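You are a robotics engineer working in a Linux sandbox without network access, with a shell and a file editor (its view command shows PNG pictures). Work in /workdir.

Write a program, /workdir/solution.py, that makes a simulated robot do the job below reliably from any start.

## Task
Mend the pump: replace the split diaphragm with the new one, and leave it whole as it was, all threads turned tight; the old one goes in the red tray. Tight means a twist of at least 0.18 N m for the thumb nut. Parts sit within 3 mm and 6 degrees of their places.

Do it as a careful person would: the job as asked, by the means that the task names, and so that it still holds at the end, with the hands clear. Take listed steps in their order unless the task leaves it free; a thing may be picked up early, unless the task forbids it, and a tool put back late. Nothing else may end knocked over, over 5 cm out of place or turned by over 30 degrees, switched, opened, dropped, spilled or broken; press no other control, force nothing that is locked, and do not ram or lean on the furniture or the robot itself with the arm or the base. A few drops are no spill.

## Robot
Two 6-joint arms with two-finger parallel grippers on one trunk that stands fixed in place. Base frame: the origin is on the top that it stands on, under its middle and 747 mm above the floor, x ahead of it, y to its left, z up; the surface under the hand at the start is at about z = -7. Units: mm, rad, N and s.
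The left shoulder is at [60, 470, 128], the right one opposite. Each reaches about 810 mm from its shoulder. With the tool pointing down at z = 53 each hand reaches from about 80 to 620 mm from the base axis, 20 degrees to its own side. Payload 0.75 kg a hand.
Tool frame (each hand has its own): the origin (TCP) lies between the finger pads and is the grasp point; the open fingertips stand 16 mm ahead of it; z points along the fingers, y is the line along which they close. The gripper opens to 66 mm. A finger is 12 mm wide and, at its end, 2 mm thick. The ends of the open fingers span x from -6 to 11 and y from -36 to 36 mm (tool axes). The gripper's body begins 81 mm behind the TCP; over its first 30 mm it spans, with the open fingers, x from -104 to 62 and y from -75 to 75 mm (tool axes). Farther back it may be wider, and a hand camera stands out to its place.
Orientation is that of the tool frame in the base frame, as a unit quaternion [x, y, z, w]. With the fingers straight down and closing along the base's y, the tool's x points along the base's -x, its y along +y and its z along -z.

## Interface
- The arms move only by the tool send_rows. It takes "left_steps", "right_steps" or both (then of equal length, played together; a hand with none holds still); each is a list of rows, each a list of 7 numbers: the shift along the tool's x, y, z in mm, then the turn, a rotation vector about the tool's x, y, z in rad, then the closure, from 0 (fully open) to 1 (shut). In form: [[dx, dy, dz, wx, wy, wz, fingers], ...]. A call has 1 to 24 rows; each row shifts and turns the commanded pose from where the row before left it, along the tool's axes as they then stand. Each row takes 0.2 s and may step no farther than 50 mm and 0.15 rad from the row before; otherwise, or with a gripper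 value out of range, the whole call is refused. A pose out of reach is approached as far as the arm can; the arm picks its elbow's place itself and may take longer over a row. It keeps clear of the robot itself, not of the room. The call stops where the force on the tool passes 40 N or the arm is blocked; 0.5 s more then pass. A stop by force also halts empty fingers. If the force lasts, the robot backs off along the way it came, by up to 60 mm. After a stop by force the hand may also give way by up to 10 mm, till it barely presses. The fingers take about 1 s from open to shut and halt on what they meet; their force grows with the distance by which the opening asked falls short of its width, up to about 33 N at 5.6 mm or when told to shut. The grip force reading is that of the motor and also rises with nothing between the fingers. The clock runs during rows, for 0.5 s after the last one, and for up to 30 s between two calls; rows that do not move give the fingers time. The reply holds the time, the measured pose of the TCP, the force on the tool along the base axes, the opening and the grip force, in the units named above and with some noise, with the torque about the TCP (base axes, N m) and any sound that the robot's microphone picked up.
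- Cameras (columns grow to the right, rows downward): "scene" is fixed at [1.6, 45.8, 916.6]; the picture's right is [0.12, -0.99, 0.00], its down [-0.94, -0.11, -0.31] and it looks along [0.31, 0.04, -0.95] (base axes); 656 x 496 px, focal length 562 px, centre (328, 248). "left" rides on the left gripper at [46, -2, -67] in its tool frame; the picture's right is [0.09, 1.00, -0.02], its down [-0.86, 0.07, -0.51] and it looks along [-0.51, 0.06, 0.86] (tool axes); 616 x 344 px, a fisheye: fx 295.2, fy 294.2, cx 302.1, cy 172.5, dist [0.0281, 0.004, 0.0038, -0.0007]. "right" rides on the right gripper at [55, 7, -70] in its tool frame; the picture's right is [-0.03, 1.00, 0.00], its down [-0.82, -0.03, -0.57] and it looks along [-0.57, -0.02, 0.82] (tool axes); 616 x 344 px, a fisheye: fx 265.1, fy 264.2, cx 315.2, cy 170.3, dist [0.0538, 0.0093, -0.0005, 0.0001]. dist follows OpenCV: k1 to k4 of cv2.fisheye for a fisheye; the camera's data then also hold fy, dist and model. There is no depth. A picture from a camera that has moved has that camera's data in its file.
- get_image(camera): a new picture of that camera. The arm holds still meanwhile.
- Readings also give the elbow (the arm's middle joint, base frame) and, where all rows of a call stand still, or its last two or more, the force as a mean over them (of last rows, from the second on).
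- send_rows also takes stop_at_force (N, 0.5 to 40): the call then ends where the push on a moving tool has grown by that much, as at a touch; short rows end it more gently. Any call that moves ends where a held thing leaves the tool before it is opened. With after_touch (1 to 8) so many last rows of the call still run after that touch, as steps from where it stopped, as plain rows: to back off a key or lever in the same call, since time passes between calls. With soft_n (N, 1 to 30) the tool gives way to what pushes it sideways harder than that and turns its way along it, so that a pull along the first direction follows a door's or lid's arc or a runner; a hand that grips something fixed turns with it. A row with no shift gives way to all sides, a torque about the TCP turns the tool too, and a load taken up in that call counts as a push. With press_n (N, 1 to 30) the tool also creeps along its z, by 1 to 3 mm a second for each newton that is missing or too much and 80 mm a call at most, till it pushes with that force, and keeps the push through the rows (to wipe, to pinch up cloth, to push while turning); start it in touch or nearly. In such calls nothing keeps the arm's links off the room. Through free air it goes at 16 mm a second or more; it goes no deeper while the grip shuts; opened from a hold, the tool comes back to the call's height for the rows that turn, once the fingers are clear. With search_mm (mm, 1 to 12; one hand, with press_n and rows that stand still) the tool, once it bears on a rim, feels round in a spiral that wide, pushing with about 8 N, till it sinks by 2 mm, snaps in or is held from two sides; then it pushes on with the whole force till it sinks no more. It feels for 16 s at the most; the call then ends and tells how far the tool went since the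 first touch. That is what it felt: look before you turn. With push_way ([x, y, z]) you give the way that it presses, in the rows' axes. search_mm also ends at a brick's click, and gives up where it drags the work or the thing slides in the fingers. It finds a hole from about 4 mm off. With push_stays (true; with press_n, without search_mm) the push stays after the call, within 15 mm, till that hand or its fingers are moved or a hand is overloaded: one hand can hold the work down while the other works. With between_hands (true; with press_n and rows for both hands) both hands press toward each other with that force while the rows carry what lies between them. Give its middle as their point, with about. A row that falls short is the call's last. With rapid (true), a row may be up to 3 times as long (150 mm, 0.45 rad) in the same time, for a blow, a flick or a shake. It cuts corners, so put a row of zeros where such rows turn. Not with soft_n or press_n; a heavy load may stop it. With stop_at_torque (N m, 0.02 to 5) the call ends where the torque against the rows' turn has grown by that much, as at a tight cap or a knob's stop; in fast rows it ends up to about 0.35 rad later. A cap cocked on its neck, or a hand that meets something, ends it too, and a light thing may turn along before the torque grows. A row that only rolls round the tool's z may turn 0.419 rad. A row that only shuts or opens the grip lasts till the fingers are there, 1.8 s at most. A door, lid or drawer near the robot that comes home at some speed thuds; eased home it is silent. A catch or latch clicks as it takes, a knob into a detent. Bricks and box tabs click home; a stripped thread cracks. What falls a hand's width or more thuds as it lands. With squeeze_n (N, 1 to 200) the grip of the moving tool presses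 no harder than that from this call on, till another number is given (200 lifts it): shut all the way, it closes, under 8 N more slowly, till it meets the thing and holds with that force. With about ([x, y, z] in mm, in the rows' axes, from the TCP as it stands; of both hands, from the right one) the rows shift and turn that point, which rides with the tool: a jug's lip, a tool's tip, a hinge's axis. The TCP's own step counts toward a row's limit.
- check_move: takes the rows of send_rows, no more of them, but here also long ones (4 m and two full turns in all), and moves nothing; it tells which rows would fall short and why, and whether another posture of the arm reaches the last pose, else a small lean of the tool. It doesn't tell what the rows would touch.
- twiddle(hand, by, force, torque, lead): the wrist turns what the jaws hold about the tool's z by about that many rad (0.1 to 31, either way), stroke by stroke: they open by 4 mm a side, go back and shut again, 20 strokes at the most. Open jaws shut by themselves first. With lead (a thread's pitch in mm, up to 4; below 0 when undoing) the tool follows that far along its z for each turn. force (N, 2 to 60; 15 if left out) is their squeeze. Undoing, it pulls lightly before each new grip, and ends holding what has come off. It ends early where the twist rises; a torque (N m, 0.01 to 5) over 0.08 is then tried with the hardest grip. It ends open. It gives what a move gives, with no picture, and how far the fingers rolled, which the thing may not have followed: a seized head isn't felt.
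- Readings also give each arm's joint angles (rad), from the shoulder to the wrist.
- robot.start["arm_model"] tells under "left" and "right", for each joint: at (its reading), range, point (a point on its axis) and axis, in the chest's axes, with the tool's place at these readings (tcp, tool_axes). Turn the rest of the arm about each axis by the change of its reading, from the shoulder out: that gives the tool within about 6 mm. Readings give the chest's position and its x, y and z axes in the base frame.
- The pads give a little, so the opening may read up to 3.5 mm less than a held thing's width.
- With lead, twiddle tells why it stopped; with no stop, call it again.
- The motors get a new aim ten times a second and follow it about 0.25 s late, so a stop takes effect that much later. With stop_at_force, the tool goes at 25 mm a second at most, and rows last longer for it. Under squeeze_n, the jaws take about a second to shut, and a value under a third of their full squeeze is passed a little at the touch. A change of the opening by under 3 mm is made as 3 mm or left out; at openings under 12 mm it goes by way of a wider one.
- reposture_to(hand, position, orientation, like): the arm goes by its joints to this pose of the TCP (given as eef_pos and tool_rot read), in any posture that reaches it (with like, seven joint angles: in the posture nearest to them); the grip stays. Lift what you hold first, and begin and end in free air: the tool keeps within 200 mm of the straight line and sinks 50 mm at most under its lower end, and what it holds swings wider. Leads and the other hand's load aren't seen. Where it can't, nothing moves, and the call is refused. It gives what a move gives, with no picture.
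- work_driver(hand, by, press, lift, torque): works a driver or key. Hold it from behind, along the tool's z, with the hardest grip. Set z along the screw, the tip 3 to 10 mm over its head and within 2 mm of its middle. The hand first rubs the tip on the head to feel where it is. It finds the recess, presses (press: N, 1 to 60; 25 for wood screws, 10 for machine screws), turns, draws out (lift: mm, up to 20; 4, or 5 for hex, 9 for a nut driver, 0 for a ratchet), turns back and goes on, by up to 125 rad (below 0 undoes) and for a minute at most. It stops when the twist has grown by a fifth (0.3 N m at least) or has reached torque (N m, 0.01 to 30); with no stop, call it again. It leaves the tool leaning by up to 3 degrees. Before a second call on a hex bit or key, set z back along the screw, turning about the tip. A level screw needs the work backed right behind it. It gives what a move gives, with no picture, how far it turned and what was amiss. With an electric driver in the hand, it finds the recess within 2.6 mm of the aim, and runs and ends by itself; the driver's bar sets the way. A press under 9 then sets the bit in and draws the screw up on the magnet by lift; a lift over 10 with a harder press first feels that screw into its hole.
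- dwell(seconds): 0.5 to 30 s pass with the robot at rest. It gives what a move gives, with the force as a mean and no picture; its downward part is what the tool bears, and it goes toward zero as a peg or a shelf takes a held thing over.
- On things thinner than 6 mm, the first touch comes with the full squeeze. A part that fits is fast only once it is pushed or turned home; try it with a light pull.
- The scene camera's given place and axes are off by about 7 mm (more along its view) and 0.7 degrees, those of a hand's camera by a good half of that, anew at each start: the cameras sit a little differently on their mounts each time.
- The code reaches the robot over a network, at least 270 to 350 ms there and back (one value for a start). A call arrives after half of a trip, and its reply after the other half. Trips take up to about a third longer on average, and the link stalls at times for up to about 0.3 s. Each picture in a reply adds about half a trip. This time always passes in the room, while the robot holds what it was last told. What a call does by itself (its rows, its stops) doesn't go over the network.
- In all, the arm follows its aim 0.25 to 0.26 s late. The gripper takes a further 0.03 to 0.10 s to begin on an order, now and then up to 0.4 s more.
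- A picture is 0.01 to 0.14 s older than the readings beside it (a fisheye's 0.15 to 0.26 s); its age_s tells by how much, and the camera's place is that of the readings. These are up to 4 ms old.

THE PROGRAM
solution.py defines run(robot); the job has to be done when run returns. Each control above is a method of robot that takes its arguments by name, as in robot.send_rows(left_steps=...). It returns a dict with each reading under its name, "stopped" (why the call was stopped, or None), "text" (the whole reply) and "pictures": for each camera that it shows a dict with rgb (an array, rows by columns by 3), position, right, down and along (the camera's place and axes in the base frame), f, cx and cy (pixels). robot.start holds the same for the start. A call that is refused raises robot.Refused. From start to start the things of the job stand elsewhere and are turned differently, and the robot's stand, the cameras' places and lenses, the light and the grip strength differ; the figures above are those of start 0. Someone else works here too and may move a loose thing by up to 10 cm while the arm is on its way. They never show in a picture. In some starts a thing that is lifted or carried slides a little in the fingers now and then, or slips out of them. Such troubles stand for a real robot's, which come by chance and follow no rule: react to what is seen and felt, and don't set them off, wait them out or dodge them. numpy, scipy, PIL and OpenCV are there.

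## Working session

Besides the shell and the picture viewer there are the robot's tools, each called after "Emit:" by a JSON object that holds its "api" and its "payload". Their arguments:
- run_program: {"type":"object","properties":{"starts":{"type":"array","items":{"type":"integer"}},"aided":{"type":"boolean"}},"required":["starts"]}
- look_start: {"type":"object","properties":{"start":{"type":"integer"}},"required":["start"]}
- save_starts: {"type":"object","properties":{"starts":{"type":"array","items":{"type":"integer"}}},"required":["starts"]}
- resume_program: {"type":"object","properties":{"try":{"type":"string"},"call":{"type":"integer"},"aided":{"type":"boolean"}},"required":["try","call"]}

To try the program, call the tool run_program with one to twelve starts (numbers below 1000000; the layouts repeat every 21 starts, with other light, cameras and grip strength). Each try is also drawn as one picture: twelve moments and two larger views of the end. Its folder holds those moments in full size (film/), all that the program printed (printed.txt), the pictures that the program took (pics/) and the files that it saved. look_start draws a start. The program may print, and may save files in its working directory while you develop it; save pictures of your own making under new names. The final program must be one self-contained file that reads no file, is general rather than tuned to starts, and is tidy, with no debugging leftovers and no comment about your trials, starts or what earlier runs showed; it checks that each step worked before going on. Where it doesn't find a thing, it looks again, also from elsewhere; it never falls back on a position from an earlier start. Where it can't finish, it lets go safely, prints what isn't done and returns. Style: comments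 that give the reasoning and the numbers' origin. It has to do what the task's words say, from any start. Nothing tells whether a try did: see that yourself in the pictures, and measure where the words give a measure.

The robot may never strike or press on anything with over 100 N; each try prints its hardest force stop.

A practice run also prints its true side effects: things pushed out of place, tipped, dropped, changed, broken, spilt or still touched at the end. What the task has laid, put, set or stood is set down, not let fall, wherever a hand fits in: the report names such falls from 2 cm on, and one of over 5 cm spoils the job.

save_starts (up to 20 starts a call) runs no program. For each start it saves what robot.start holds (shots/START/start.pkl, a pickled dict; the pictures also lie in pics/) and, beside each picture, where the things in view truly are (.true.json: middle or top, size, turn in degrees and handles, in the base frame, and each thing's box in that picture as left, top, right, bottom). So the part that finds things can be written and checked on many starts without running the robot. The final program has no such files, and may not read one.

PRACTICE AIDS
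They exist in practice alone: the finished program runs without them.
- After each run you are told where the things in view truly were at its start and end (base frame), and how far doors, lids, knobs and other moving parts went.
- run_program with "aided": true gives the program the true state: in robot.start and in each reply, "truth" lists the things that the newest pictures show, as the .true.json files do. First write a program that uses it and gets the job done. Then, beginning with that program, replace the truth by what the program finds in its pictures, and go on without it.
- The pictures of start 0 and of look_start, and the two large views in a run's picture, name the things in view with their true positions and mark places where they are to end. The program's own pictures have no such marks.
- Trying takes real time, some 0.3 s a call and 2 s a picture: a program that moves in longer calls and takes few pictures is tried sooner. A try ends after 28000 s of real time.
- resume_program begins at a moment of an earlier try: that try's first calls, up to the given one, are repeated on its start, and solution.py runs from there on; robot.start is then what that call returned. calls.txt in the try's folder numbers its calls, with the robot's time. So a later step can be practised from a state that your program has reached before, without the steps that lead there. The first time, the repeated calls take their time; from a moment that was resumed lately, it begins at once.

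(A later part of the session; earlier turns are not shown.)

View /workdir/view/a.png

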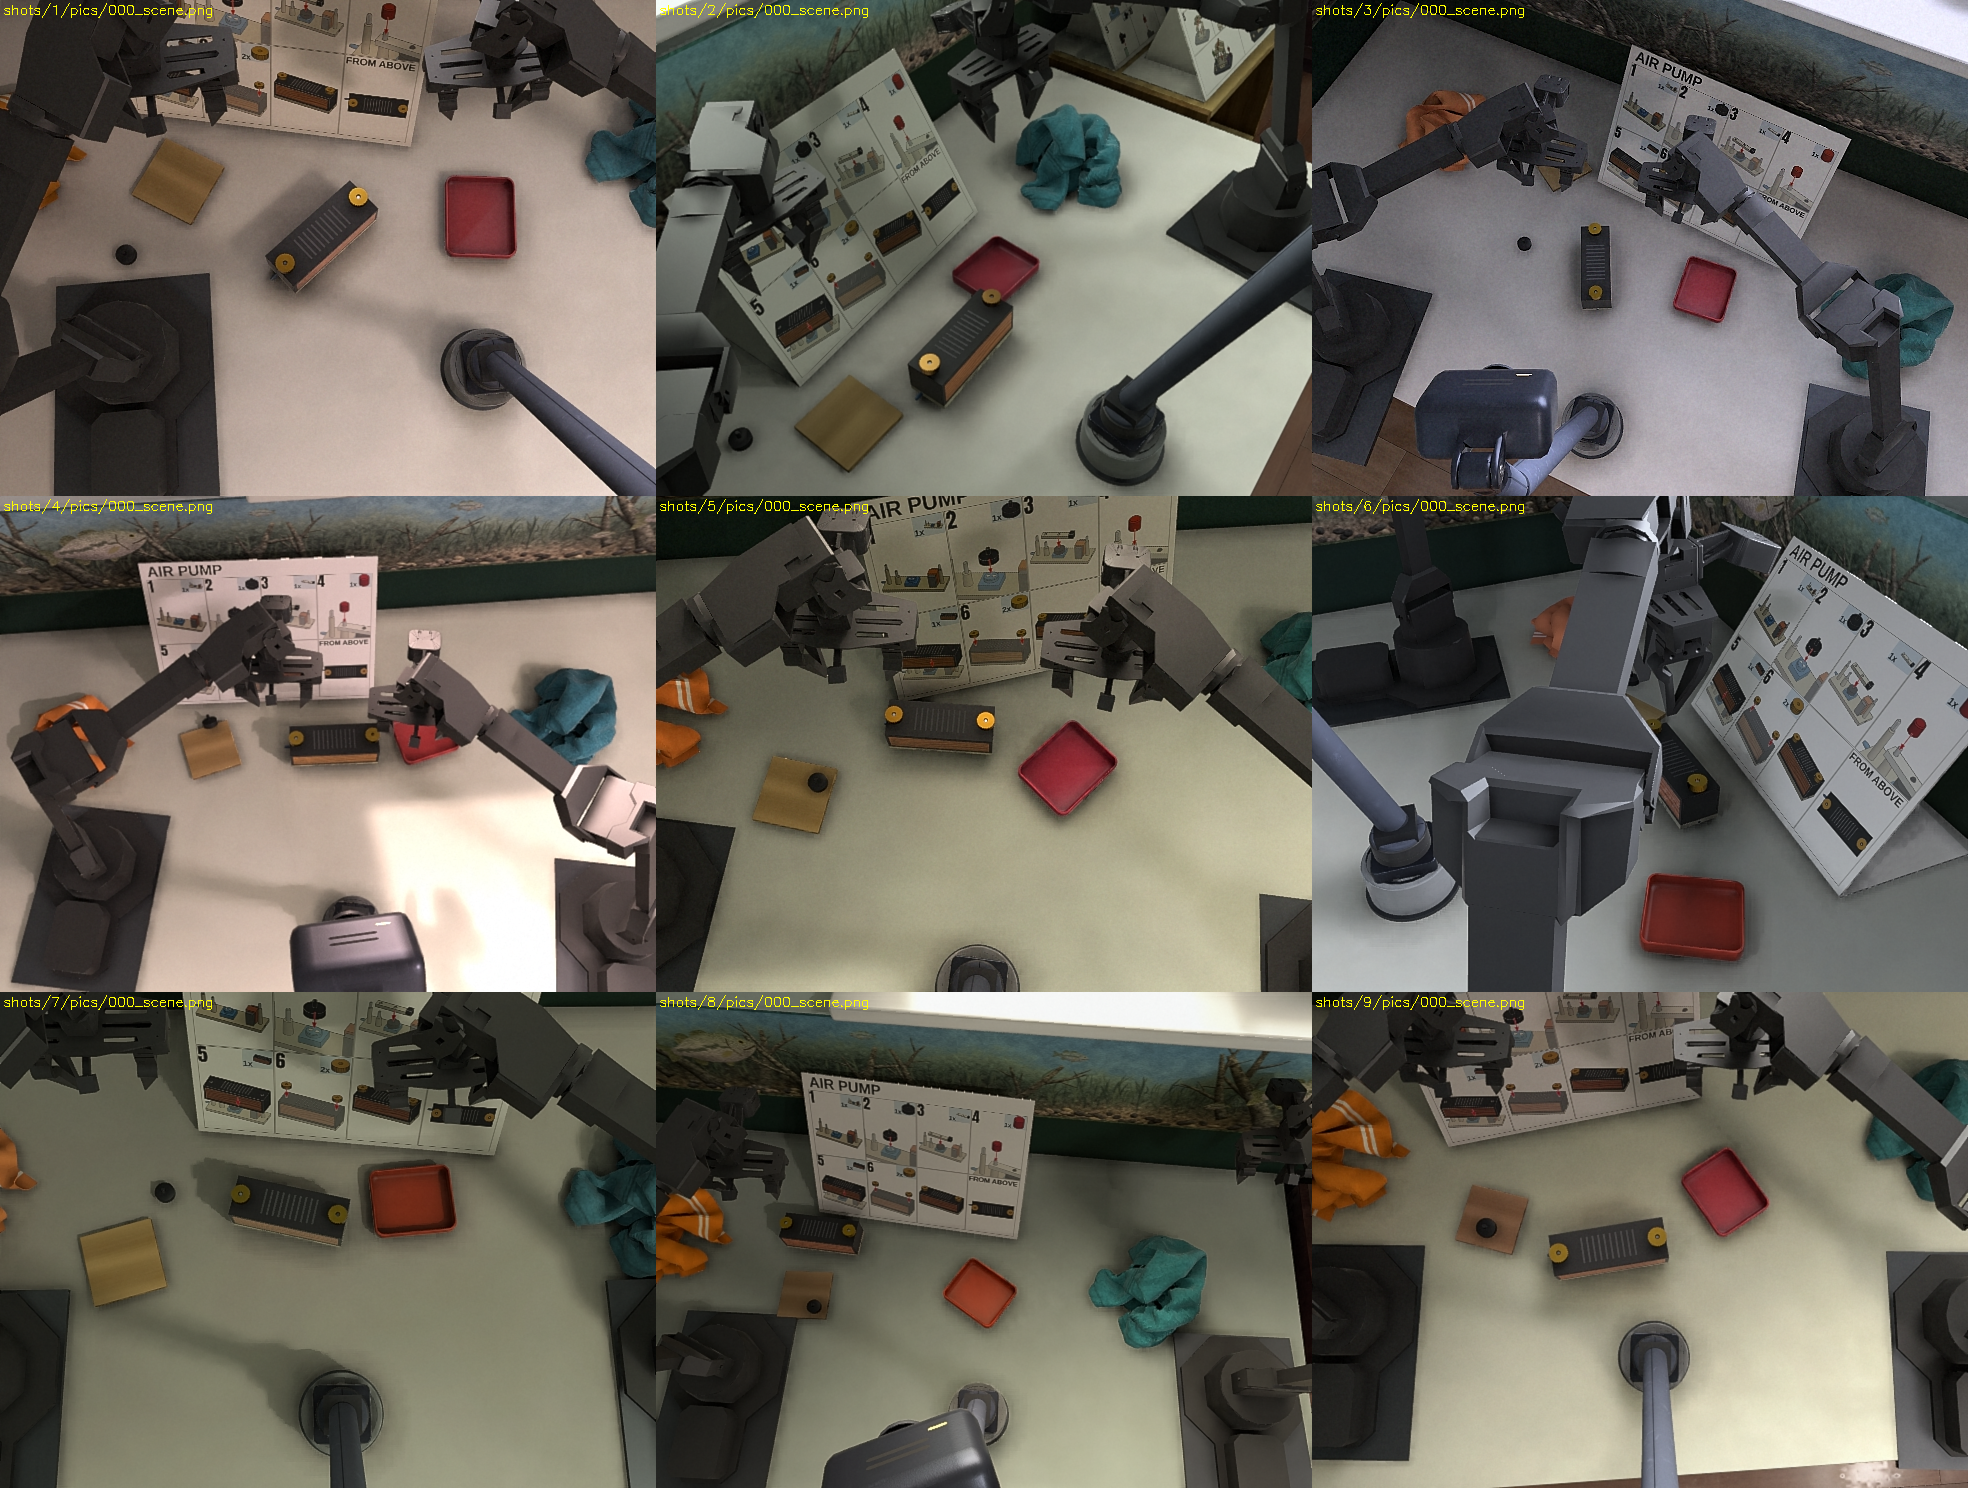

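View /workdir/view/b.png

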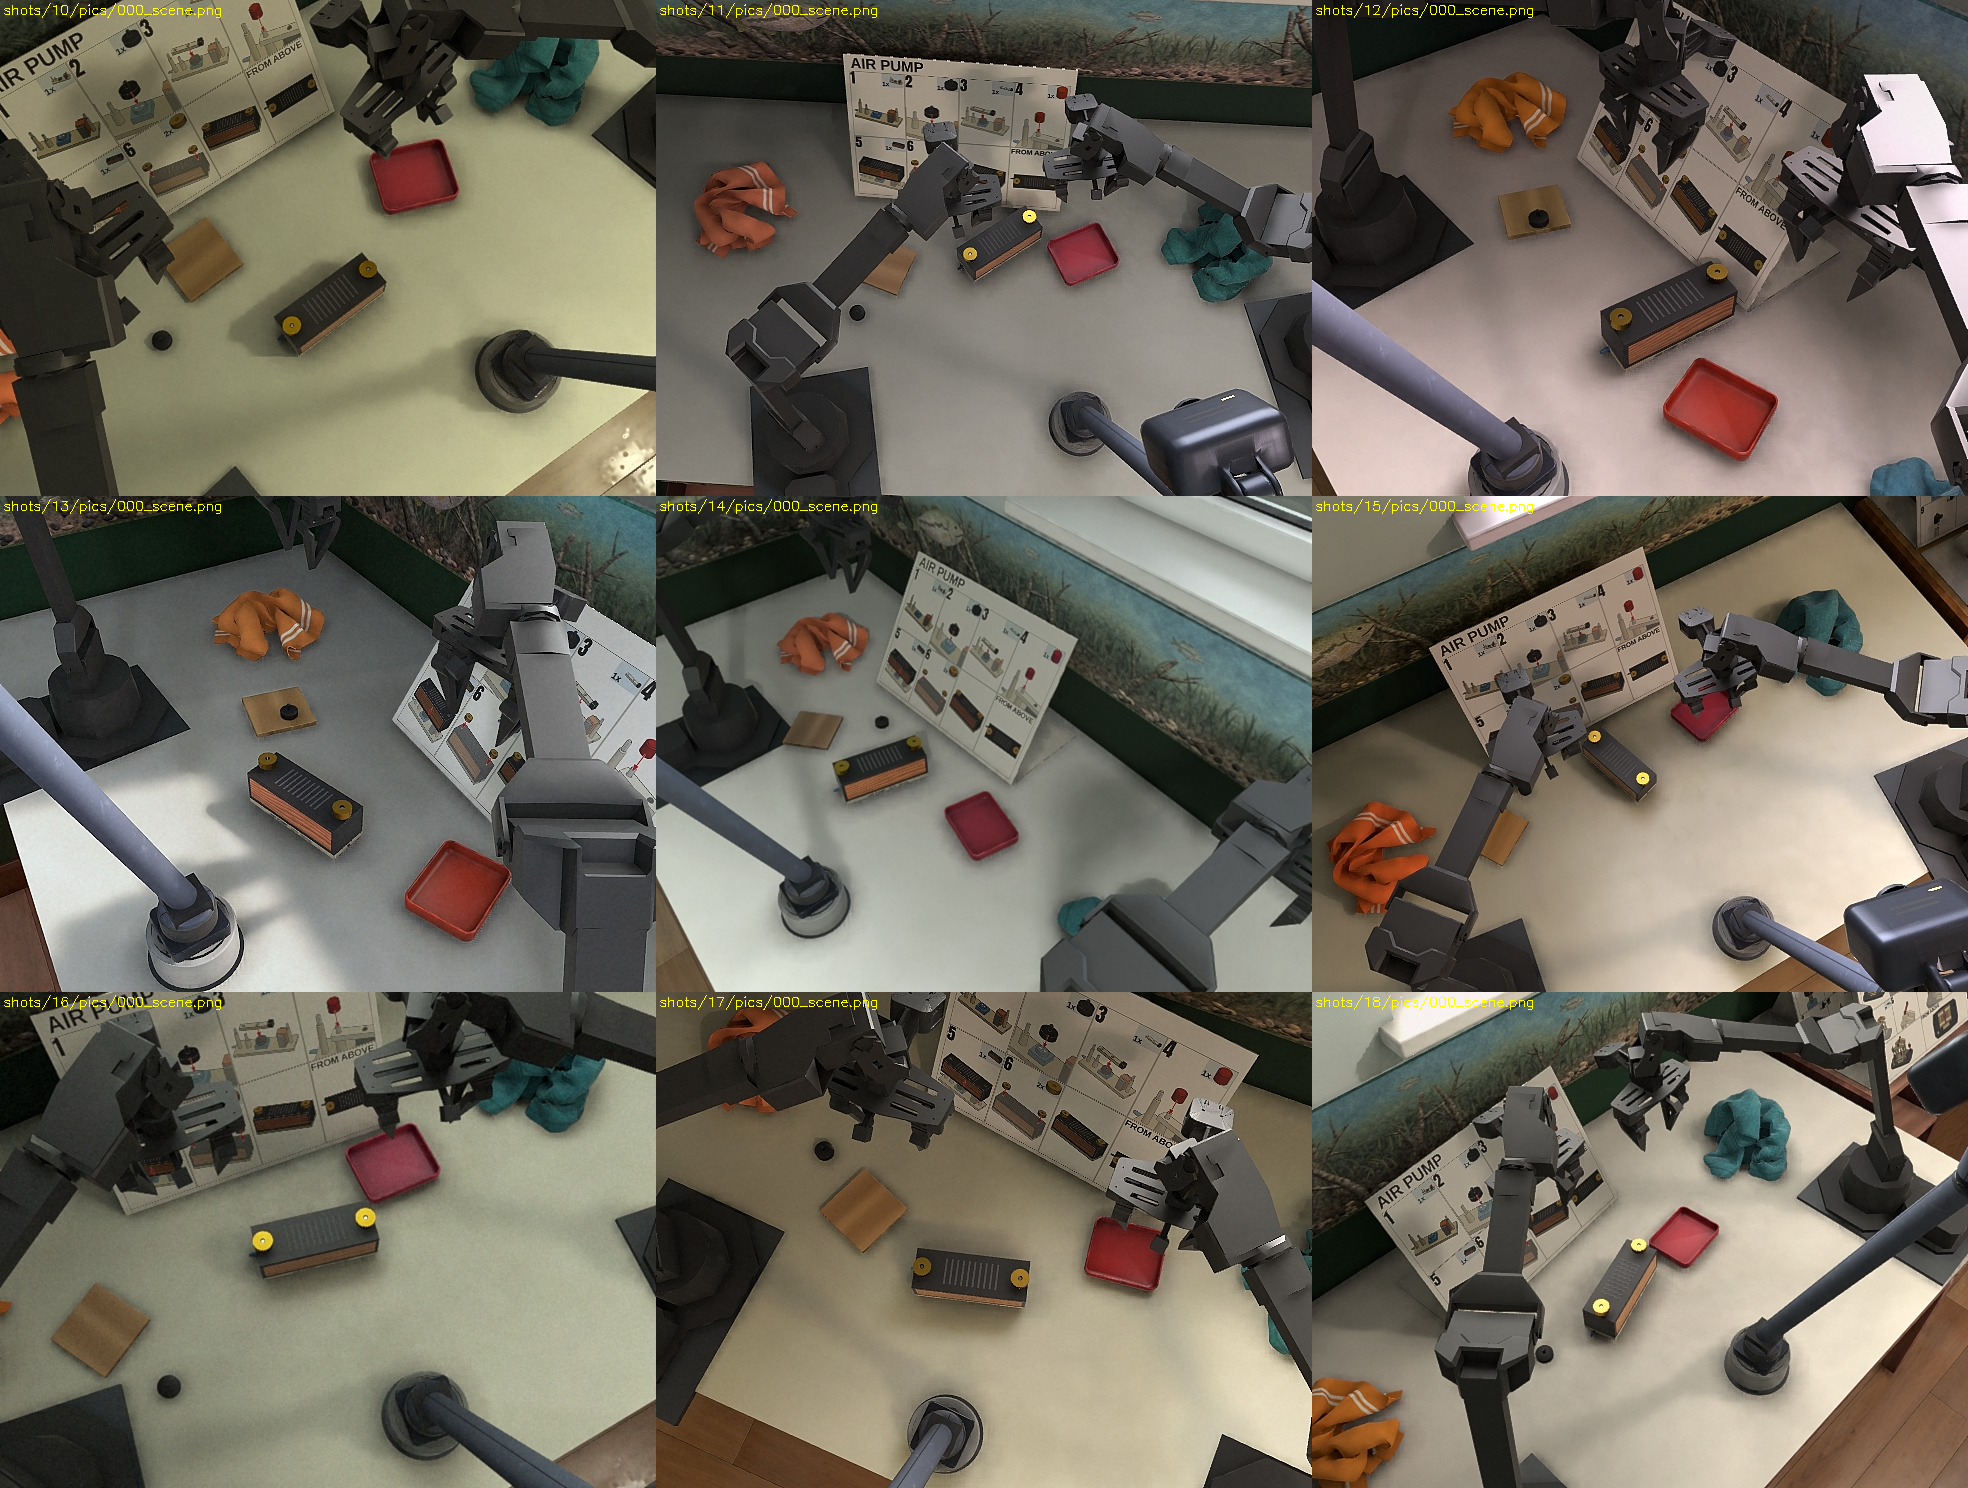

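```bash
cd /workdir; python3 -c "
import json,glob,pickle
for n in ['air pump','pump cover','thumb nut','new diaphragm','red tray','spares board','air pump leaflet']:
  print(n)
  for i in range(20):
    try: t=json.load(open(f'shots/{i}/pics/000_scene.true.json'))
    except: continue
    for x in t['things']:
        if x['name']==n: print('  ',i,x['centre'],x['size'],x['yaw'],x['tilt'],x['foot_top_z'])
names=set()
for f in glob.glob('shots/*/pics/*.true.json'):
    for x in json.load(open(f))['things']: names.add(x['name'])
print(names)
for i in range(20):
    s=pickle.load(open(f'shots/{i}/start.pkl','rb')); print(i,s['left_eef_pos'],s['right_eef_pos'],s['pictures']['scene']['position'],s['pictures']['scene']['f'],s['pictures']['left']['f'],s['chest position'])
"
```

```text
air pump
   0 [225.0, 37.0, 27.0] [161.0, 54.0, 67.0] -74.0 0 [-7.0, 60.0]
   1 [193.0, 204.0, 32.0] [169.0, 57.0, 70.0] -52.0 0 [-3.0, 67.0]
   3 [290.0, 70.0, 28.0] [162.0, 55.0, 67.0] -164.0 0 [-6.0, 61.0]
   4 [333.0, 75.0, 33.0] [182.0, 61.0, 75.0] -81.0 0 [-4.0, 71.0]
   5 [341.0, 102.0, 32.0] [161.0, 54.0, 67.0] -87.0 0 [-2.0, 65.0]
   7 [265.0, 68.0, 27.0] [163.0, 55.0, 68.0] -103.0 0 [-7.0, 61.0]
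   8 [332.0, 339.0, 25.0] [161.0, 54.0, 67.0] -95.0 0 [-8.0, 59.0]
   9 [159.0, 75.0, 36.0] [183.0, 62.0, 76.0] -80.0 0 [-2.0, 74.0]
   12 [269.0, 51.0, 38.0] [183.0, 62.0, 76.0] -11.0 0 [0.0, 76.0]
   13 [211.0, 103.0, 35.0] [169.0, 57.0, 70.0] -76.0 0 [-1.0, 70.0]
   14 [226.0, 153.0, 36.0] [176.0, 59.0, 73.0] -14.0 0 [0.0, 73.0]
   16 [266.0, 65.0, 30.0] [177.0, 60.0, 73.0] -95.0 0 [-7.0, 66.0]
   17 [215.0, 65.0, 35.0] [179.0, 60.0, 74.0] -72.0 0 [-2.0, 72.0]
   19 [223.0, 130.0, 33.0] [173.0, 58.0, 72.0] -80.0 0 [-3.0, 69.0]
pump cover
   0 [226.0, 32.0, 27.0] [150.0, 54.0, 46.0] -74.0 0 [4.0, 50.0]
   1 [197.0, 199.0, 33.0] [157.0, 57.0, 48.0] -52.0 0 [9.0, 57.0]
   3 [284.0, 69.0, 28.0] [151.0, 55.0, 46.0] -164.0 0 [5.0, 51.0]
   4 [334.0, 68.0, 34.0] [169.0, 61.0, 52.0] -81.0 0 [8.0, 60.0]
   5 [341.0, 96.0, 32.0] [149.0, 54.0, 46.0] -87.0 0 [10.0, 55.0]
   7 [263.0, 62.0, 27.0] [151.0, 55.0, 46.0] -103.0 0 [4.0, 51.0]
   8 [331.0, 333.0, 26.0] [149.0, 54.0, 46.0] -95.0 0 [3.0, 49.0]
   9 [160.0, 69.0, 36.0] [170.0, 62.0, 52.0] -80.0 0 [10.0, 62.0]
   12 [275.0, 49.0, 38.0] [170.0, 62.0, 52.0] -11.0 0 [12.0, 64.0]
   13 [212.0, 98.0, 35.0] [157.0, 57.0, 48.0] -76.0 0 [11.0, 59.0]
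   14 [232.0, 151.0, 37.0] [163.0, 59.0, 50.0] -14.0 0 [12.0, 62.0]
   16 [266.0, 59.0, 30.0] [164.0, 60.0, 50.0] -95.0 0 [5.0, 56.0]
   17 [217.0, 59.0, 36.0] [166.0, 60.0, 51.0] -72.0 0 [10.0, 61.0]
   19 [224.0, 124.0, 34.0] [161.0, 58.0, 49.0] -80.0 0 [9.0, 58.0]
thumb nut
   0 [208.0, 93.0, 57.0] [23.0, 23.0, 12.0] -32.0 0 [51.0, 63.0]
   0 [244.0, -30.0, 58.0] [23.0, 23.0, 12.0] -79.0 0 [52.0, 64.0]
   1 [156.0, 252.0, 63.0] [25.0, 25.0, 13.0] 58.0 0 [57.0, 70.0]
   1 [238.0, 146.0, 65.0] [25.0, 25.0, 13.0] 143.0 0 [58.0, 71.0]
   3 [346.0, 86.0, 58.0] [24.0, 24.0, 12.0] -70.0 0 [52.0, 64.0]
   3 [223.0, 51.0, 58.0] [24.0, 24.0, 12.0] 131.0 0 [52.0, 64.0]
   4 [323.0, 139.0, 67.0] [26.0, 26.0, 14.0] 104.0 0 [60.0, 74.0]
   4 [345.0, -3.0, 69.0] [26.0, 26.0, 14.0] -66.0 0 [62.0, 76.0]
   5 [338.0, 159.0, 62.0] [23.0, 23.0, 12.0] 1.0 0 [55.0, 68.0]
   5 [345.0, 33.0, 61.0] [23.0, 23.0, 12.0] -87.0 0 [55.0, 67.0]
   7 [278.0, 125.0, 57.0] [24.0, 24.0, 12.0] -103.0 0 [51.0, 63.0]
   7 [249.0, 0.0, 58.0] [24.0, 24.0, 12.0] -40.0 0 [52.0, 64.0]
   8 [337.0, 397.0, 55.0] [23.0, 23.0, 12.0] -95.0 0 [49.0, 61.0]
   8 [326.0, 270.0, 56.0] [23.0, 23.0, 12.0] -163.0 0 [50.0, 62.0]
   9 [147.0, 140.0, 69.0] [27.0, 27.0, 14.0] -80.0 0 [62.0, 76.0]
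   9 [172.0, -2.0, 70.0] [27.0, 27.0, 14.0] -153.0 0 [63.0, 77.0]
   12 [204.0, 63.0, 71.0] [27.0, 27.0, 14.0] -11.0 0 [64.0, 78.0]
   12 [346.0, 36.0, 72.0] [27.0, 27.0, 14.0] -167.0 0 [65.0, 79.0]
   13 [196.0, 163.0, 67.0] [25.0, 25.0, 13.0] 70.0 0 [61.0, 73.0]
   13 [228.0, 33.0, 66.0] [25.0, 25.0, 13.0] -76.0 0 [59.0, 72.0]
   14 [165.0, 169.0, 70.0] [26.0, 26.0, 13.0] 167.0 0 [64.0, 77.0]
   14 [299.0, 134.0, 70.0] [26.0, 26.0, 13.0] 175.0 0 [64.0, 77.0]
   16 [272.0, 128.0, 62.0] [26.0, 26.0, 13.0] -95.0 0 [56.0, 69.0]
   16 [260.0, -11.0, 62.0] [26.0, 26.0, 13.0] -95.0 0 [56.0, 69.0]
   17 [195.0, 127.0, 68.0] [26.0, 26.0, 14.0] -72.0 0 [61.0, 74.0]
   17 [239.0, -8.0, 69.0] [26.0, 26.0, 14.0] -131.0 0 [62.0, 75.0]
   19 [212.0, 191.0, 65.0] [25.0, 25.0, 13.0] -80.0 0 [58.0, 71.0]
   19 [236.0, 57.0, 66.0] [25.0, 25.0, 13.0] -25.0 0 [59.0, 72.0]
new diaphragm
   0 [301.0, 301.0, 4.0] [27.0, 27.0, 21.0] 143.0 0 [-7.0, 14.0]
   1 [204.0, 479.0, 8.0] [28.0, 28.0, 22.0] 135.0 0 [-3.0, 19.0]
   3 [310.0, 224.0, 5.0] [27.0, 27.0, 21.0] 176.0 0 [-6.0, 15.0]
   4 [366.0, 321.0, 14.0] [31.0, 31.0, 24.0] 157.0 36 [-8.0, 36.0]
   5 [243.0, 258.0, 18.0] [27.0, 27.0, 21.0] -120.0 0 [7.0, 28.0]
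   7 [302.0, 238.0, 4.0] [27.0, 27.0, 21.0] -36.0 0 [-7.0, 14.0]
   8 [185.0, 330.0, 11.0] [27.0, 27.0, 21.0] -173.0 0 [1.0, 22.0]
   9 [195.0, 264.0, 18.0] [31.0, 31.0, 24.0] 99.0 0 [6.0, 30.0]
   12 [265.0, 330.0, 20.0] [31.0, 31.0, 24.0] -111.0 0 [8.0, 32.0]
   13 [310.0, 295.0, 19.0] [28.0, 28.0, 22.0] 6.0 0 [8.0, 30.0]
   14 [317.0, 283.0, 11.0] [30.0, 30.0, 23.0] 115.0 0 [0.0, 23.0]
   16 [143.0, 303.0, 5.0] [30.0, 30.0, 23.0] 42.0 0 [-7.0, 16.0]
   17 [313.0, 370.0, 9.0] [30.0, 30.0, 23.0] -102.0 0 [-2.0, 21.0]
   19 [404.0, 409.0, 8.0] [29.0, 29.0, 23.0] -175.0 0 [-3.0, 20.0]
red tray
   0 [379.0, -33.0, 3.0] [112.0, 92.0, 20.0] 60.0 0 [-7.0, 13.0]
   1 [213.0, -28.0, 7.0] [119.0, 99.0, 21.0] 173.0 0 [-3.0, 18.0]
   3 [299.0, -142.0, 4.0] [112.0, 99.0, 20.0] -5.0 0 [-6.0, 14.0]
   4 [386.0, -107.0, 6.0] [117.0, 100.0, 21.0] -65.0 0 [-4.0, 16.0]
   5 [310.0, -89.0, 9.0] [118.0, 95.0, 21.0] -39.0 0 [-2.0, 20.0]
   7 [281.0, -104.0, 3.0] [112.0, 94.0, 21.0] -86.0 0 [-7.0, 14.0]
   9 [257.0, -109.0, 8.0] [117.0, 97.0, 21.0] 35.0 0 [-2.0, 18.0]
   12 [237.0, -82.0, 11.0] [115.0, 94.0, 22.0] -74.0 0 [0.0, 21.0]
   13 [300.0, -113.0, 10.0] [116.0, 93.0, 22.0] 20.0 0 [-1.0, 21.0]
   16 [353.0, -90.0, 3.0] [117.0, 95.0, 21.0] -84.0 0 [-7.0, 14.0]
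   17 [356.0, -136.0, 8.0] [113.0, 95.0, 21.0] -80.0 0 [-2.0, 19.0]
spares board
   0 [410.0, 329.0, -3.0] [96.0, 96.0, 9.0] -56.0 0 [-7.0, 2.0]
   1 [309.0, 401.0, 1.0] [100.0, 100.0, 9.0] -122.0 0 [-3.0, 6.0]
   3 [503.0, 204.0, -2.0] [93.0, 93.0, 8.0] 46.0 180 [-6.0, 2.0]
   4 [309.0, 310.0, 0.0] [98.0, 98.0, 9.0] -64.0 0 [-4.0, 5.0]
   5 [225.0, 289.0, 3.0] [96.0, 96.0, 9.0] -95.0 0 [-2.0, 7.0]
   7 [204.0, 292.0, -3.0] [99.0, 99.0, 9.0] -75.0 0 [-7.0, 1.0]
   8 [211.0, 354.0, -4.0] [96.0, 96.0, 9.0] -90.0 0 [-8.0, 1.0]
   9 [210.0, 258.0, 2.0] [93.0, 93.0, 8.0] -104.0 0 [-2.0, 6.0]
   12 [275.0, 359.0, 4.0] [98.0, 98.0, 9.0] -115.0 0 [0.0, 8.0]
   13 [304.0, 318.0, 4.0] [99.0, 99.0, 9.0] -105.0 0 [-1.0, 8.0]
   14 [198.0, 357.0, 4.0] [95.0, 95.0, 9.0] -141.0 0 [0.0, 8.0]
   16 [248.0, 372.0, -3.0] [95.0, 95.0, 9.0] -142.0 0 [-7.0, 2.0]
   17 [251.0, 265.0, 2.0] [99.0, 99.0, 9.0] -19.0 0 [-2.0, 6.0]
   19 [241.0, 409.0, 1.0] [93.0, 93.0, 8.0] 45.0 180 [-3.0, 6.0]
air pump leaflet
   0 [590.0, 83.0, 126.0] [420.0, 193.0, 265.0] -101.0 0 [-7.0, 258.0]
   1 [472.0, 240.0, 130.0] [420.0, 193.0, 265.0] -103.0 0 [-3.0, 262.0]
   3 [522.0, -106.0, 127.0] [420.0, 193.0, 265.0] -105.0 0 [-6.0, 259.0]
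   4 [522.0, 223.0, 128.0] [420.0, 193.0, 265.0] -81.0 0 [-4.0, 261.0]
   5 [547.0, 4.0, 131.0] [420.0, 193.0, 265.0] -69.0 0 [-2.0, 264.0]
   7 [467.0, -25.0, 126.0] [420.0, 193.0, 265.0] -96.0 0 [-7.0, 258.0]
   8 [467.0, 138.0, 125.0] [420.0, 193.0, 265.0] -96.0 0 [-8.0, 257.0]
   9 [468.0, 150.0, 130.0] [420.0, 193.0, 265.0] -78.0 0 [-2.0, 263.0]
   12 [488.0, 203.0, 132.0] [420.0, 193.0, 265.0] -94.0 0 [0.0, 265.0]
   13 [517.0, -23.0, 132.0] [420.0, 193.0, 265.0] -96.0 0 [-1.0, 265.0]
   14 [491.0, 198.0, 133.0] [420.0, 193.0, 265.0] -86.0 0 [0.0, 265.0]
   16 [507.0, 96.0, 126.0] [420.0, 193.0, 265.0] -88.0 0 [-7.0, 258.0]
   17 [548.0, 44.0, 130.0] [420.0, 193.0, 265.0] -96.0 0 [-2.0, 263.0]
   19 [542.0, 182.0, 130.0] [420.0, 193.0, 265.0] -98.0 0 [-3.0, 262.0]
{'scrap', 'red tray', 'sponge filter leaflet', 'teal t-shirt', 'new diaphragm', 'air pump', 'thumb nut', 'spares board', 'pump cover', 'orange towel', 'air pump leaflet'}
0 [323.1, 146.2, 244.6] [336.2, -111.2, 214.6] [  1.6  45.8 916.6] 562.2 295.2 [-0.1, 0.0, 128.1]
1 [248.7, 337.3, 337.6] [290.1, 3.6, 218.1] [-56.  218.3 949.8] 681.4 277.5 [-0.0, 0.0, 127.8]
2 [363.8, 207.4, 215.3] [325.3, -141.0, 256.6] [-176.2  419.1  782.5] 681.4 266.7 [0.1, -0.0, 128.1]
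3 [318.0, 157.1, 267.8] [344.4, -83.5, 214.0] [-192.6 -123.4 1230.5] 681.4 282.1 [0.0, -0.1, 128.1]
4 [316.7, 158.7, 262.2] [282.9, -64.0, 255.3] [-150.    36.9 1244. ] 681.4 284.4 [0.0, -0.1, 127.9]
5 [309.9, 173.2, 264.8] [337.4, -106.4, 219.3] [-10.   -8.5 935.5] 681.4 285.7 [0.1, 0.0, 128.2]
6 [296.3, 195.2, 274.4] [281.7, -70.6, 270.9] [ 113.  -588.3  627.4] 657.0 277.2 [-0.2, 0.2, 127.9]
7 [347.1, 234.7, 251.2] [334.8, -113.8, 213.9] [ 16.4  18.4 909.7] 681.4 304.9 [-0.1, -0.1, 128.0]
8 [304.2, 375.3, 252.2] [395.4, -470.4, 204.5] [-117.9  -28.2 1059. ] 558.7 297.5 [0.1, 0.0, 127.9]
9 [342.2, 240.5, 224.7] [343.4, -86.5, 222.3] [ 16.2  24.9 948.1] 609.5 279.8 [-0.1, 0.0, 128.1]
10 [310.7, 317.3, 343.2] [289.4, -25.7, 243.0] [ 58.7 282.  939. ] 677.8 279.5 [-0.1, 0.1, 127.9]
11 [307.9, 175.8, 257.2] [349.0, -60.1, 216.3] [-146.1  203.2 1228.8] 681.4 301.4 [-0.0, -0.1, 127.8]
12 [321.5, 149.9, 226.2] [332.7, -123.3, 225.6] [-133.9 -354.   745.2] 681.4 296.6 [-0.1, 0.1, 127.9]
13 [341.1, 295.4, 287.9] [350.1, -53.9, 220.5] [-120.2 -446.6  702.1] 681.4 251.5 [0.1, -0.1, 127.9]
14 [300.7, 291.9, 347.9] [396.0, -469.9, 204.3] [-114.7 -550.3  888.8] 602.4 269.6 [-0.1, 0.1, 128.0]
15 [348.1, 232.9, 215.8] [344.5, -82.6, 214.7] [-100.2  212.5 1244.6] 681.4 294.3 [-0.0, -0.0, 128.1]
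16 [297.5, 193.1, 261.1] [280.1, -75.4, 265.1] [-65.  145.6 918.7] 681.4 284.4 [0.0, -0.1, 128.1]
17 [299.4, 190.8, 279.8] [328.3, -134.4, 222.7] [ 42.  -46.8 984.1] 648.9 277.2 [0.0, -0.1, 128.0]
18 [325.4, 141.9, 273.8] [337.2, -109.3, 240.3] [-236.6  533.8 1047.4] 681.4 279.2 [-0.0, 0.0, 128.1]
19 [388.6, 422.0, 258.2] [395.2, -470.2, 203.6] [ -24.9   35.8 1104.2] 525.0 277.3 [-0.1, 0.1, 128.1]
```

```bash
cd /workdir; cat > solution.py <<'E'
import numpy as np, pickle, os, time, sys
from scipy.spatial.transform import Rotation as Rot
LOG=[]
def pose(r,h): return np.array(r[h+'_eef_pos'],float), Rot.from_quat(r[h+'_tool_rot']).as_matrix()
def down(yaw,pitch=0):
    return Rot.from_euler('z',yaw,degrees=True).as_matrix()@Rot.from_euler('y',-pitch,degrees=True).as_matrix()@np.diag([-1.,1,-1])
def run(robot):
    print(os.getcwd(), os.listdir('.'), sys.version)
    print([a for a in dir(robot) if not a.startswith('_')])
    cmd={h:pose(robot.start,h) for h in ('left','right')}
    def move(h,p,R,g=0,step=25,**kw):
        p0,R0=cmd[h]; p=np.array(p,float)
        rv=Rot.from_matrix(R0.T@R).as_rotvec()
        n=int(max(1,np.ceil(np.linalg.norm(p-p0)/step),np.ceil(np.linalg.norm(rv)/0.12)))
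        rows=[];Rc=R0
        for i in range(n):
            rows.append([*(Rc.T@(p-p0)/n),*(rv/n),g]); Rc=Rc@Rot.from_rotvec(rv/n).as_matrix()
        rows=[[float(x) for x in r] for r in rows]
        for k in range(0,n,24):
            r=robot.send_rows(**{h+'_steps':rows[k:k+24]},**kw)
        cmd[h]=(p,R)
        pm,Rm=pose(r,h)
        print(h,'to',p,'err',(pm-p).round(1),np.degrees(Rot.from_matrix(Rm@R.T).as_rotvec()).round(2),r['stopped'],r[h+'_contact_force'],r['clock'],list(r['pictures']))
        return r
    def pic(c):
        r=robot.get_image(camera=c); LOG.append(r); return r
    r=move('right',[300,-330,260],down(0))
    print(r['text'])
    r=move('left',[330,110,240],down(-11,20))
    r=pic('left'); print(r['text']); print(r.keys())
    for y in (240,140,40,-40):
        move('left',[460+0.19*(y-83),y,250],down(-11,25)); pic('left')
    for y in (220,110,0):
        move('left',[440+0.19*(y-83),y,130],down(-11,20)); pic('left')
    move('left',[300,300,250],down(0)); pic('scene')
    for yaw in (16,-29,-74,-119,-164):
        move('left',[226,32,150],down(yaw)); pic('left')
    move('left',[226,32,100],down(-74)); pic('left')
    for g in (0.3,0.6,0.8,1,0):
        r=move('left',[226,32,100],down(-74),g); pic('left'); print(r['left_grip_width'],r['left_gripper_force'])
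    for i in range(5):
        move('left',[226+i+1,32,100],down(-74))
    for i in range(5):
        move('left',[230-i,32,100],down(-74))
    for i in range(5):
        move('left',[226,32,101+i],down(-74))
    for i in range(5):
        move('left',[226,32,104-i],down(-74))
    pickle.dump(LOG,open('log.pkl','wb'))
E
```

```text
(no output)
```

Emit:
{"api": "run_program", "payload": {"starts": [0], "aided": true}}

```text
start 0: the program ran to its end; ended at 78 s after 61 calls; force stops 0; side effects: none; picture: runs/002_start0/film.png
truly, at the start (base frame, mm): air pump middle [225.0, 37.0, 27.0], turned -74.0 degrees; pump cover middle [226.0, 32.0, 27.0], turned -74.0 degrees; new diaphragm middle [301.0, 301.0, 4.0], turned 143.0 degrees; thumb nut middle [208.0, 93.0, 57.0], turned -32.0 degrees; thumb nut middle [244.0, -30.0, 58.0], turned -79.0 degrees; scrap top [379.0, -33.0, -3.0], turned 60.0 degrees; red tray middle [379.0, -33.0, 3.0], turned 60.0 degrees; air pump leaflet middle [590.0, 83.0, 126.0], turned -101.0 degrees; spares board middle [410.0, 329.0, -3.0], turned -56.0 degrees; teal t-shirt middle [294.0, -407.0, 28.0], its own corners (two of the hem, then the upper outer ends) [[305.0, -472.0, -6.0], [270.0, -411.0, -6.0], [329.0, -307.0, -6.0], [338.0, -393.0, -6.0]], the middle of its top edge [319.0, -397.0, 70.0], 17% lying open
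truly, at the end (base frame, mm): air pump middle [225.0, 37.0, 27.0], turned -74.0 degrees; pump cover middle [226.0, 32.0, 27.0], turned -74.0 degrees; new diaphragm middle [301.0, 301.0, 4.0], turned 143.0 degrees; thumb nut middle [208.0, 93.0, 57.0], turned -32.0 degrees; thumb nut middle [244.0, -30.0, 58.0], turned -79.0 degrees; scrap top [379.0, -33.0, -3.0], turned 60.0 degrees; red tray middle [379.0, -33.0, 3.0], turned 60.0 degrees; teal t-shirt middle [294.0, -407.0, 28.0], its own corners (two of the hem, then the upper outer ends) [[305.0, -472.0, -6.0], [270.0, -411.0, -6.0], [329.0, -307.0, -6.0], [338.0, -393.0, -6.0]], the middle of its top edge [319.0, -397.0, 70.0], 17% lying open; spares board middle [410.0, 329.0, -3.0], turned -56.0 degrees; air pump leaflet middle [590.0, 83.0, 126.0], turned -101.0 degrees
-0.66 -0.31] None [0.5, -2.6, 4.4] 46.1 []
left to [226.  32. 100.] err [13.3 66.7  5.2] [-0.67 -0.5  -0.15] None [-0.9, 0.6, 2.6] 48.1 []
46.1 0.1
left to [226.  32. 100.] err [13.2 66.6  5.2] [-0.67 -0.5  -0.15] None [-1.2, 0.3, 2.2] 49.8 []
25.9 0.1
left to [226.  32. 100.] err [13.2 66.6  5.2] [-0.69 -0.34 -0.06] None [-0.2, 1.1, 3.6] 51.6 []
13.1 0.1
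left to [226.  32. 100.] err [13.6 67.5  4.2] [-0.57 -0.57 -0.15] None [1.1, -3.5, 3.5] 53.4 []
0.0 25.9
left to [226.  32. 100.] err [13.8 67.6  4.2] [-0.55 -0.73 -0.31] None [0.7, 0.9, -1.0] 56.1 []
65.9 0.0
left to [227.  32. 100.] err [12.6 67.5  4.2] [-0.55 -0.73 -0.15] None [-0.7, 2.6, 0.2] 57.7 []
left to [228.  32. 100.] err [11.6 67.5  4.2] [-0.55 -0.73 -0.15] None [-2.6, 3.2, 0.3] 58.7 []
left to [229.  32. 100.] err [11.9 68.3  3.1] [-0.41 -0.55  0.01] None [-4.0, 7.2, -0.9] 59.8 []
left to [230.  32. 100.] err [12.1 68.5  2.8] [-0.25 -0.53 -0.06] None [-4.3, 9.3, -2.8] 60.9 []
left to [231.  32. 100.] err [12.2 68.5  2.9] [-0.25 -0.53  0.01] None [-4.5, 7.9, -2.1] 61.9 []
left to [230.  32. 100.] err [13.1 68.8  3. ] [-0.18 -0.43  0.01] None [-4.1, 8.7, -2.5] 63.0 []
left to [229.  32. 100.] err [14.1 68.8  3. ] [-0.18 -0.43  0.01] None [-2.9, 4.1, -0.2] 64.0 []
left to [228.  32. 100.] err [14.4 68.6  2.7] [-0.18 -0.44 -0.06] None [-1.7, 4.1, 0.4] 65.1 []
left to [227.  32. 100.] err [14.2 68.   2.9] [-0.18 -0.44 -0.06] None [-0.7, 2.1, 0.8] 66.2 []
left to [226.  32. 100.] err [15.  67.9  2.9] [-0.18 -0.44 -0.06] None [1.5, -0.1, 2.0] 67.2 []
left to [226.  32. 101.] err [14.8 67.5  1.8] [-0.18 -0.44 -0.06] None [1.2, 2.6, -0.7] 68.3 []
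left to [226.  32. 102.] err [14.5 67.5  0.8] [-0.18 -0.44 -0.06] None [-0.8, 2.5, -1.1] 69.3 []
left to [226.  32. 103.] err [13.4 68.9 -0.2] [ 0.21 -0.3  -0.06] None [-1.7, 6.0, -3.0] 70.4 []
left to [226.  32. 104.] err [13.2 69.4 -1.2] [ 0.34 -0.12 -0.06] None [-2.3, 4.2, -3.3] 71.5 []
left to [226.  32. 105.] err [13.2 69.4 -2.2] [ 0.34 -0.12 -0.06] None [-1.4, 5.5, -4.3] 72.5 []
left to [226.  32. 104.] err [13.2 69.4 -1.2] [ 0.34 -0.12 -0.06] None [-1.7, 4.8, -3.0] 73.6 []
left to [226.  32. 103.] err [13.2 69.4 -0.2] [ 0.34 -0.12 -0.06] None [-0.7, 0.6, -0.7] 74.7 []
left to [226.  32. 102.] err [13.3 69.2  0.8] [ 0.18 -0.14 -0.06] None [1.1, -1.5, 1.6] 75.8 []
left to [226.  32. 101.] err [13.5 68.7  1.8] [ 0.05 -0.32 -0.06] None [0.2, -0.4, 1.7] 76.8 []
left to [226.  32. 100.] err [13.8 68.3  2.7] [ 0.05 -0.32 -0.06] None [-0.3, -0.3, 1.8] 77.9 []
```

```bash
cd /workdir; ls -R runs | head -80; cut -c1-400 runs/002_start0/printed.txt | head -80; head -c 1500 runs/002_start0/calls.txt
```

```text
runs:
002_start0

runs/002_start0:
calls.txt
film
film.png
log.pkl
pics
printed.txt
solution.py

runs/002_start0/film:
00_0s.png
01_8s.png
02_18s.png
03_23s.png
04_27s.png
05_33s.png
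06_46s.png
07_52s.png
08_58s.png
09_63s.png
10_74s.png
11_78s.png

runs/002_start0/pics:
000_left.json
000_left.png
000_right.json
000_right.png
000_scene.json
000_scene.png
003_left.json
003_left.png
006_left.json
006_left.png
008_left.json
008_left.png
010_left.json
010_left.png
013_left.json
013_left.png
016_left.json
016_left.png
018_left.json
018_left.png
020_left.json
020_left.png
023_scene.json
023_scene.png
025_left.json
025_left.png
028_left.json
028_left.png
030_left.json
030_left.png
033_left.json
033_left.png
035_left.json
035_left.png
038_left.json
038_left.png
040_left.json
040_left.png
042_left.json
042_left.png
045_left.json
045_left.png
047_left.json
047_left.png
049_left.json
049_left.png
/workdir/runs/002_start0 ['.link', 'solution.py', 'printed.txt', 'pics'] 3.13.15 (main, Aug  5 2026, 12:25:43) [GCC 15.3.0]
['Refused', 'start']
right to [ 300. -330.  260.] err [ 2.2  3.5 -2.2] [ 0.11  0.23 -0.11] None [7.4, 4.0, 2.5] 2.7 []
clock: 2.7
left_eef_pos: [323.1, 146.2, 244.6]
left_tool_rot: [0.001, 1.0, 0.005, -0.004]
left_contact_force: [-1.5, 0.4, -0.8]
left_wrist_torque: [-0.08, -0.14, 0.03]
left_grip_width: 65.9
left_gripper_force: 0.0
left_joint angles: [0.888, 0.215, 0.0, 1.237, 0.0, 1.703, 0.887]
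left_elbow: [136.9, 374.9, 408.8]
right_eef_pos: [302.2, -326.5, 257.8]
right_tool_rot: [0.001, 1.0, 0.001, -0.002]
right_contact_force: [7.4, 4.0, 2.5]
right_wrist_torque: [0.08, -0.27, -0.04]
right_grip_width: 65.9
right_gripper_force: 0.1
right_joint angles: [0.534, -0.25, 0.0, 1.742, 0.003, 1.655, 0.534]
right_elbow: [46.0, -478.0, 433.1]
right joints allow a turn about the tool's z of: [2.443, -3.491]
chest position: [-0.1, 0.0, 128.1]
chest axes: [[1.0, 0.0, 0.0], [0.0, 1.0, 0.0], [0.0, 0.0, 1.0]]
left to [330. 110. 240.] err [ 0.7 -1.6 -8.4] [0.93 0.95 0.31] None [6.5, -10.4, 4.0] 4.4 []
taken
dict_keys(['stopped', 'text', 'taken', 'truth', 'pictures'])
left to [489.83 240.   250.  ] err [-4.   1.4 -0.1] [-0.12  0.65  0.14] None [-9.0, 4.4, -3.5] 7.5 []
left to [470.83 140.   250.  ] err [-0.7  2.2  2. ] [-0.33  0.31 -0.13] None [-9.6, 10.4, -6.2] 9.9 []
left to [451.83  40.   250.  ] err [-0.1  0.8  2.7] [-0.06  0.17 -0.3 ] None [-10.4, 14.9, -8.8] 12.3 []
left to [436.63 -40.   250.  ] err [13.4 70.3  2. ] [-0.27  0.19  0.12] None [-3.4, 5.8, -1.8] 14.0 []
left to [466.03 220.   130.  ] err [12.1 65.9 -9.8] [0.07 1.62 0.26] None [10.9, -5.4, 1.2] 17.8 []
left to [445.13 110.   130.  ] err [ 9.7 69.3  2.8] [-0.51  0.14  0.07] None [-7.2, 7.3, -2.9] 20.2 []
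left to [424.23   0.   130.  ] err [11.3 69.6  2.8] [-0.26  0.12 -0.01] None [-7.6, 10.5, -2.9] 22.7 []
left to [300. 300. 250.] err [16.  65.6 -1.9] [-0.46  0.   -0.11] None [7.8, -2.7, 4.6] 26.9 []
left to [226.  32. 150.] err [12.4 70.7  5.6] [0.  0.  0.1] None [-3.4, 8.1, -1.7] 30.6 []
left to [226.  32. 150.] err [12.8 68.3  5.1] [-0.34 -0.39  0.76] None [-1.5, 2.5, 1.4] 33.4 []
left to [226.  32. 150.] err [12.3 68.3  4.3] [-0.18 -0.43  0.17] None [-2.7, 5.8, -0.3] 36.2 []
left to [226.  32. 150.] err [12.6 67.9  4. ] [-0.34 -0.33  0.34] None [-2.6, 6.2, -1.7] 39.0 []
left to [226.  32. 150.] err [12.7 68.3  4. ] [-0.18 -0.37  0.55] None [-1.3, 3.5, -1.7] 41.8 []
left to [226.  32. 100.] err [13.6 66.6  5.9] [-0.64 -0.66 -0.31] None [0.5, -2.6, 4.4] 46.1 []
left to [226.  32. 100.] err [13.3 66.7  5.2] [-0.67 -0.5  -0.15] None [-0.9, 0.6, 2.6] 48.1 []
46.1 0.1
left to [226.  32. 100.] err [13.2 66.6  5.2] [-0.67 -0.5  -0.15] None [-1.2, 0.3, 2.2] 49.8 []
25.9 0.1
left to [226.  32. 100.] err [13.2 66.6  5.2] [-0.69 -0.34 -0.06] None [-0.2, 1.1, 3.6] 51.6 []
13.1 0.1
left to [226.  32. 100.] err [13.6 67.5  4.2] [-0.57 -0.57 -0.15] None [1.1, -3.5, 3.5] 53.4 []
0.0 25.9
left to [226.  32. 100.] err [13.8 67.6  4.2] [-0.55 -0.73 -0.31] None [0.7, 0.9, -1.0] 56.1 []
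65.9 0.0
left to [227.  32. 100.] err [12.6 67.5  4.2] [-0.55 -0.73 -0.15] None [-0.7, 2.6, 0.2] 57.7 []
left to [228.  32. 100.] err [11.6 67.5  4.2] [-0.55 -0.73 -0.15] None [-2.6, 3.2, 0.3] 58.7 []
left to [229.  32. 100.] err [11.9 68.3  3.1] [-0.41 -0.55  0.01] None [-4.0, 7.2, -0.9] 59.8 []
left to [230.  32. 100.] err [12.1 68.5  2.8] [-0.25 -0.53 -0.06] None [-4.3, 9.3, -2.8] 60.9 []
left to [231.  32. 100.] err [12.2 68.5  2.9] [-0.25 -0.53  0.01] None [-4.5, 7.9, -2.1] 61.9 []
left to [230.  32. 100.] err [13.1 68.8  3. ] [-0.18 -0.43  0.01] None [-4.1, 8.7, -2.5] 63.0 []
left to [229.  32. 100.] err [14.1 68.8  3. ] [-0.18 -0.43  0.01] None [-2.9, 4.1, -0.2] 64.0 []
left to [228.  32. 100.] err [14.4 68.6  2.7] [-0.18 -0.44 -0.06] None [-1.7, 4.1, 0.4] 65.1 []
left to [227.  32. 100.] err [14.2 68.   2.9] [-0.18 -0.44 -0.06] None [-0.7, 2.1, 0.8] 66.2 []
left to [226.  32. 100.] err [15.  67.9  2.9] [-0.18 -0.44 -0.06] None [1.5, -0.1, 2.0] 67.2 []
left to [226.  32. 101.] err [14.8 67.5  1.8] [-0.18 -0.44 -0.06] None [1.2, 2.6, -0.7] 68.3 []
left to [226.  32. 102.] err [14.5 67.5  0.8] [-0.18 -0.44 -0.06] None [-0.8, 2.5, -1.1] 69.3 []
left to [226.  32. 103.] err [13.4 68.9 -0.2] [ 0.21 -0.3  -0.06] None [-1.7, 6.0, -3.0] 70.4 []
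left to [226.  32. 104.] err [13.2 69.4 -1.2] [ 0.34 -0.12 -0.06] None [-2.3, 4.2, -3.3] 71.5 []
left to [226.  32. 105.] err [13.2 69.4 -2.2] [ 0.34 -0.12 -0.06] None [-1.4, 5.5, -4.3] 72.5 []
left to [226.  32. 104.] err [13.2 69.4 -1.2] [ 0.34 -0.12 -0.06] None [-1.7, 4.8, -3.0] 73.6 []
left to [226.  32. 103.] err [13.2 69.4 -0.2] [ 0.34 -0.12 -0.06] None [-0.7, 0.6, -0.7] 74.7 []
left to [226.  32. 102.] err [13.3 69.2  0.8] [ 0.18 -0.14 -0.06] None [1.1, -1.5, 1.6] 75.8 []
left to [226.  32. 101.] err [13.5 68.7  1.8] [ 0.05 -0.32 -0.06] None [0.2, -0.4, 1.7] 76.8 []
left to [226.  32. 100.] err [13.8 68.3  2.7] [ 0.05 -0.32 -0.06] None [-0.3, -0.3, 1.8] 77.9 []
1 2.7 s send_rows
2 4.4 s send_rows
3 4.7 s get_image
4 7.5 s send_rows
5 7.9 s get_image
6 9.9 s send_rows
7 10.3 s get_image
8 12.3 s send_rows
9 12.7 s get_image
10 14.0 s send_rows
11 14.3 s get_image
12 17.8 s send_rows
13 18.2 s get_image
14 20.2 s send_rows
15 20.6 s get_image
16 22.7 s send_rows
17 23.0 s get_image
18 26.9 s send_rows
19 27.2 s get_image
20 30.6 s send_rows
21 30.9 s get_image
22 33.4 s send_rows
23 33.7 s get_image
24 36.2 s send_rows
25 36.5 s get_image
26 39.0 s send_rows
27 39.4 s get_image
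28 41.8 s send_rows
29 42.2 s get_image
30 46.1 s send_rows
31 46.4 s get_image
32 48.1 s send_rows
33 48.4 s get_image
34 49.8 s send_rows
35 50.2 s get_image
36 51.6 s send_rows
37 52.0 s get_image
38 53.4 s send_rows
39 53.7 s get_image
40 56.1 s send_rows
41 56.5 s get_image
42 57.7 s send_rows
43 58.7 s send_rows
44 59.8 s send_rows
45 60.9 s send_rows
46 61.9 s send_rows
47 63.0 s send_rows
48 64.0 s send_rows
49 65.1 s send_rows
50 66.2 s send_rows
51 67.2 s send_rows
52 68.3 s send_rows
53 69.3 s send_rows
54 70.4 s send_rows
55 71.5 s send_rows
56 72.5 s send_rows
57 73.6 s send_rows
58 74.7 s send_rows
59 75.8 s send_rows
60 76.8 s send_rows
61 77.9 s send_rows
```

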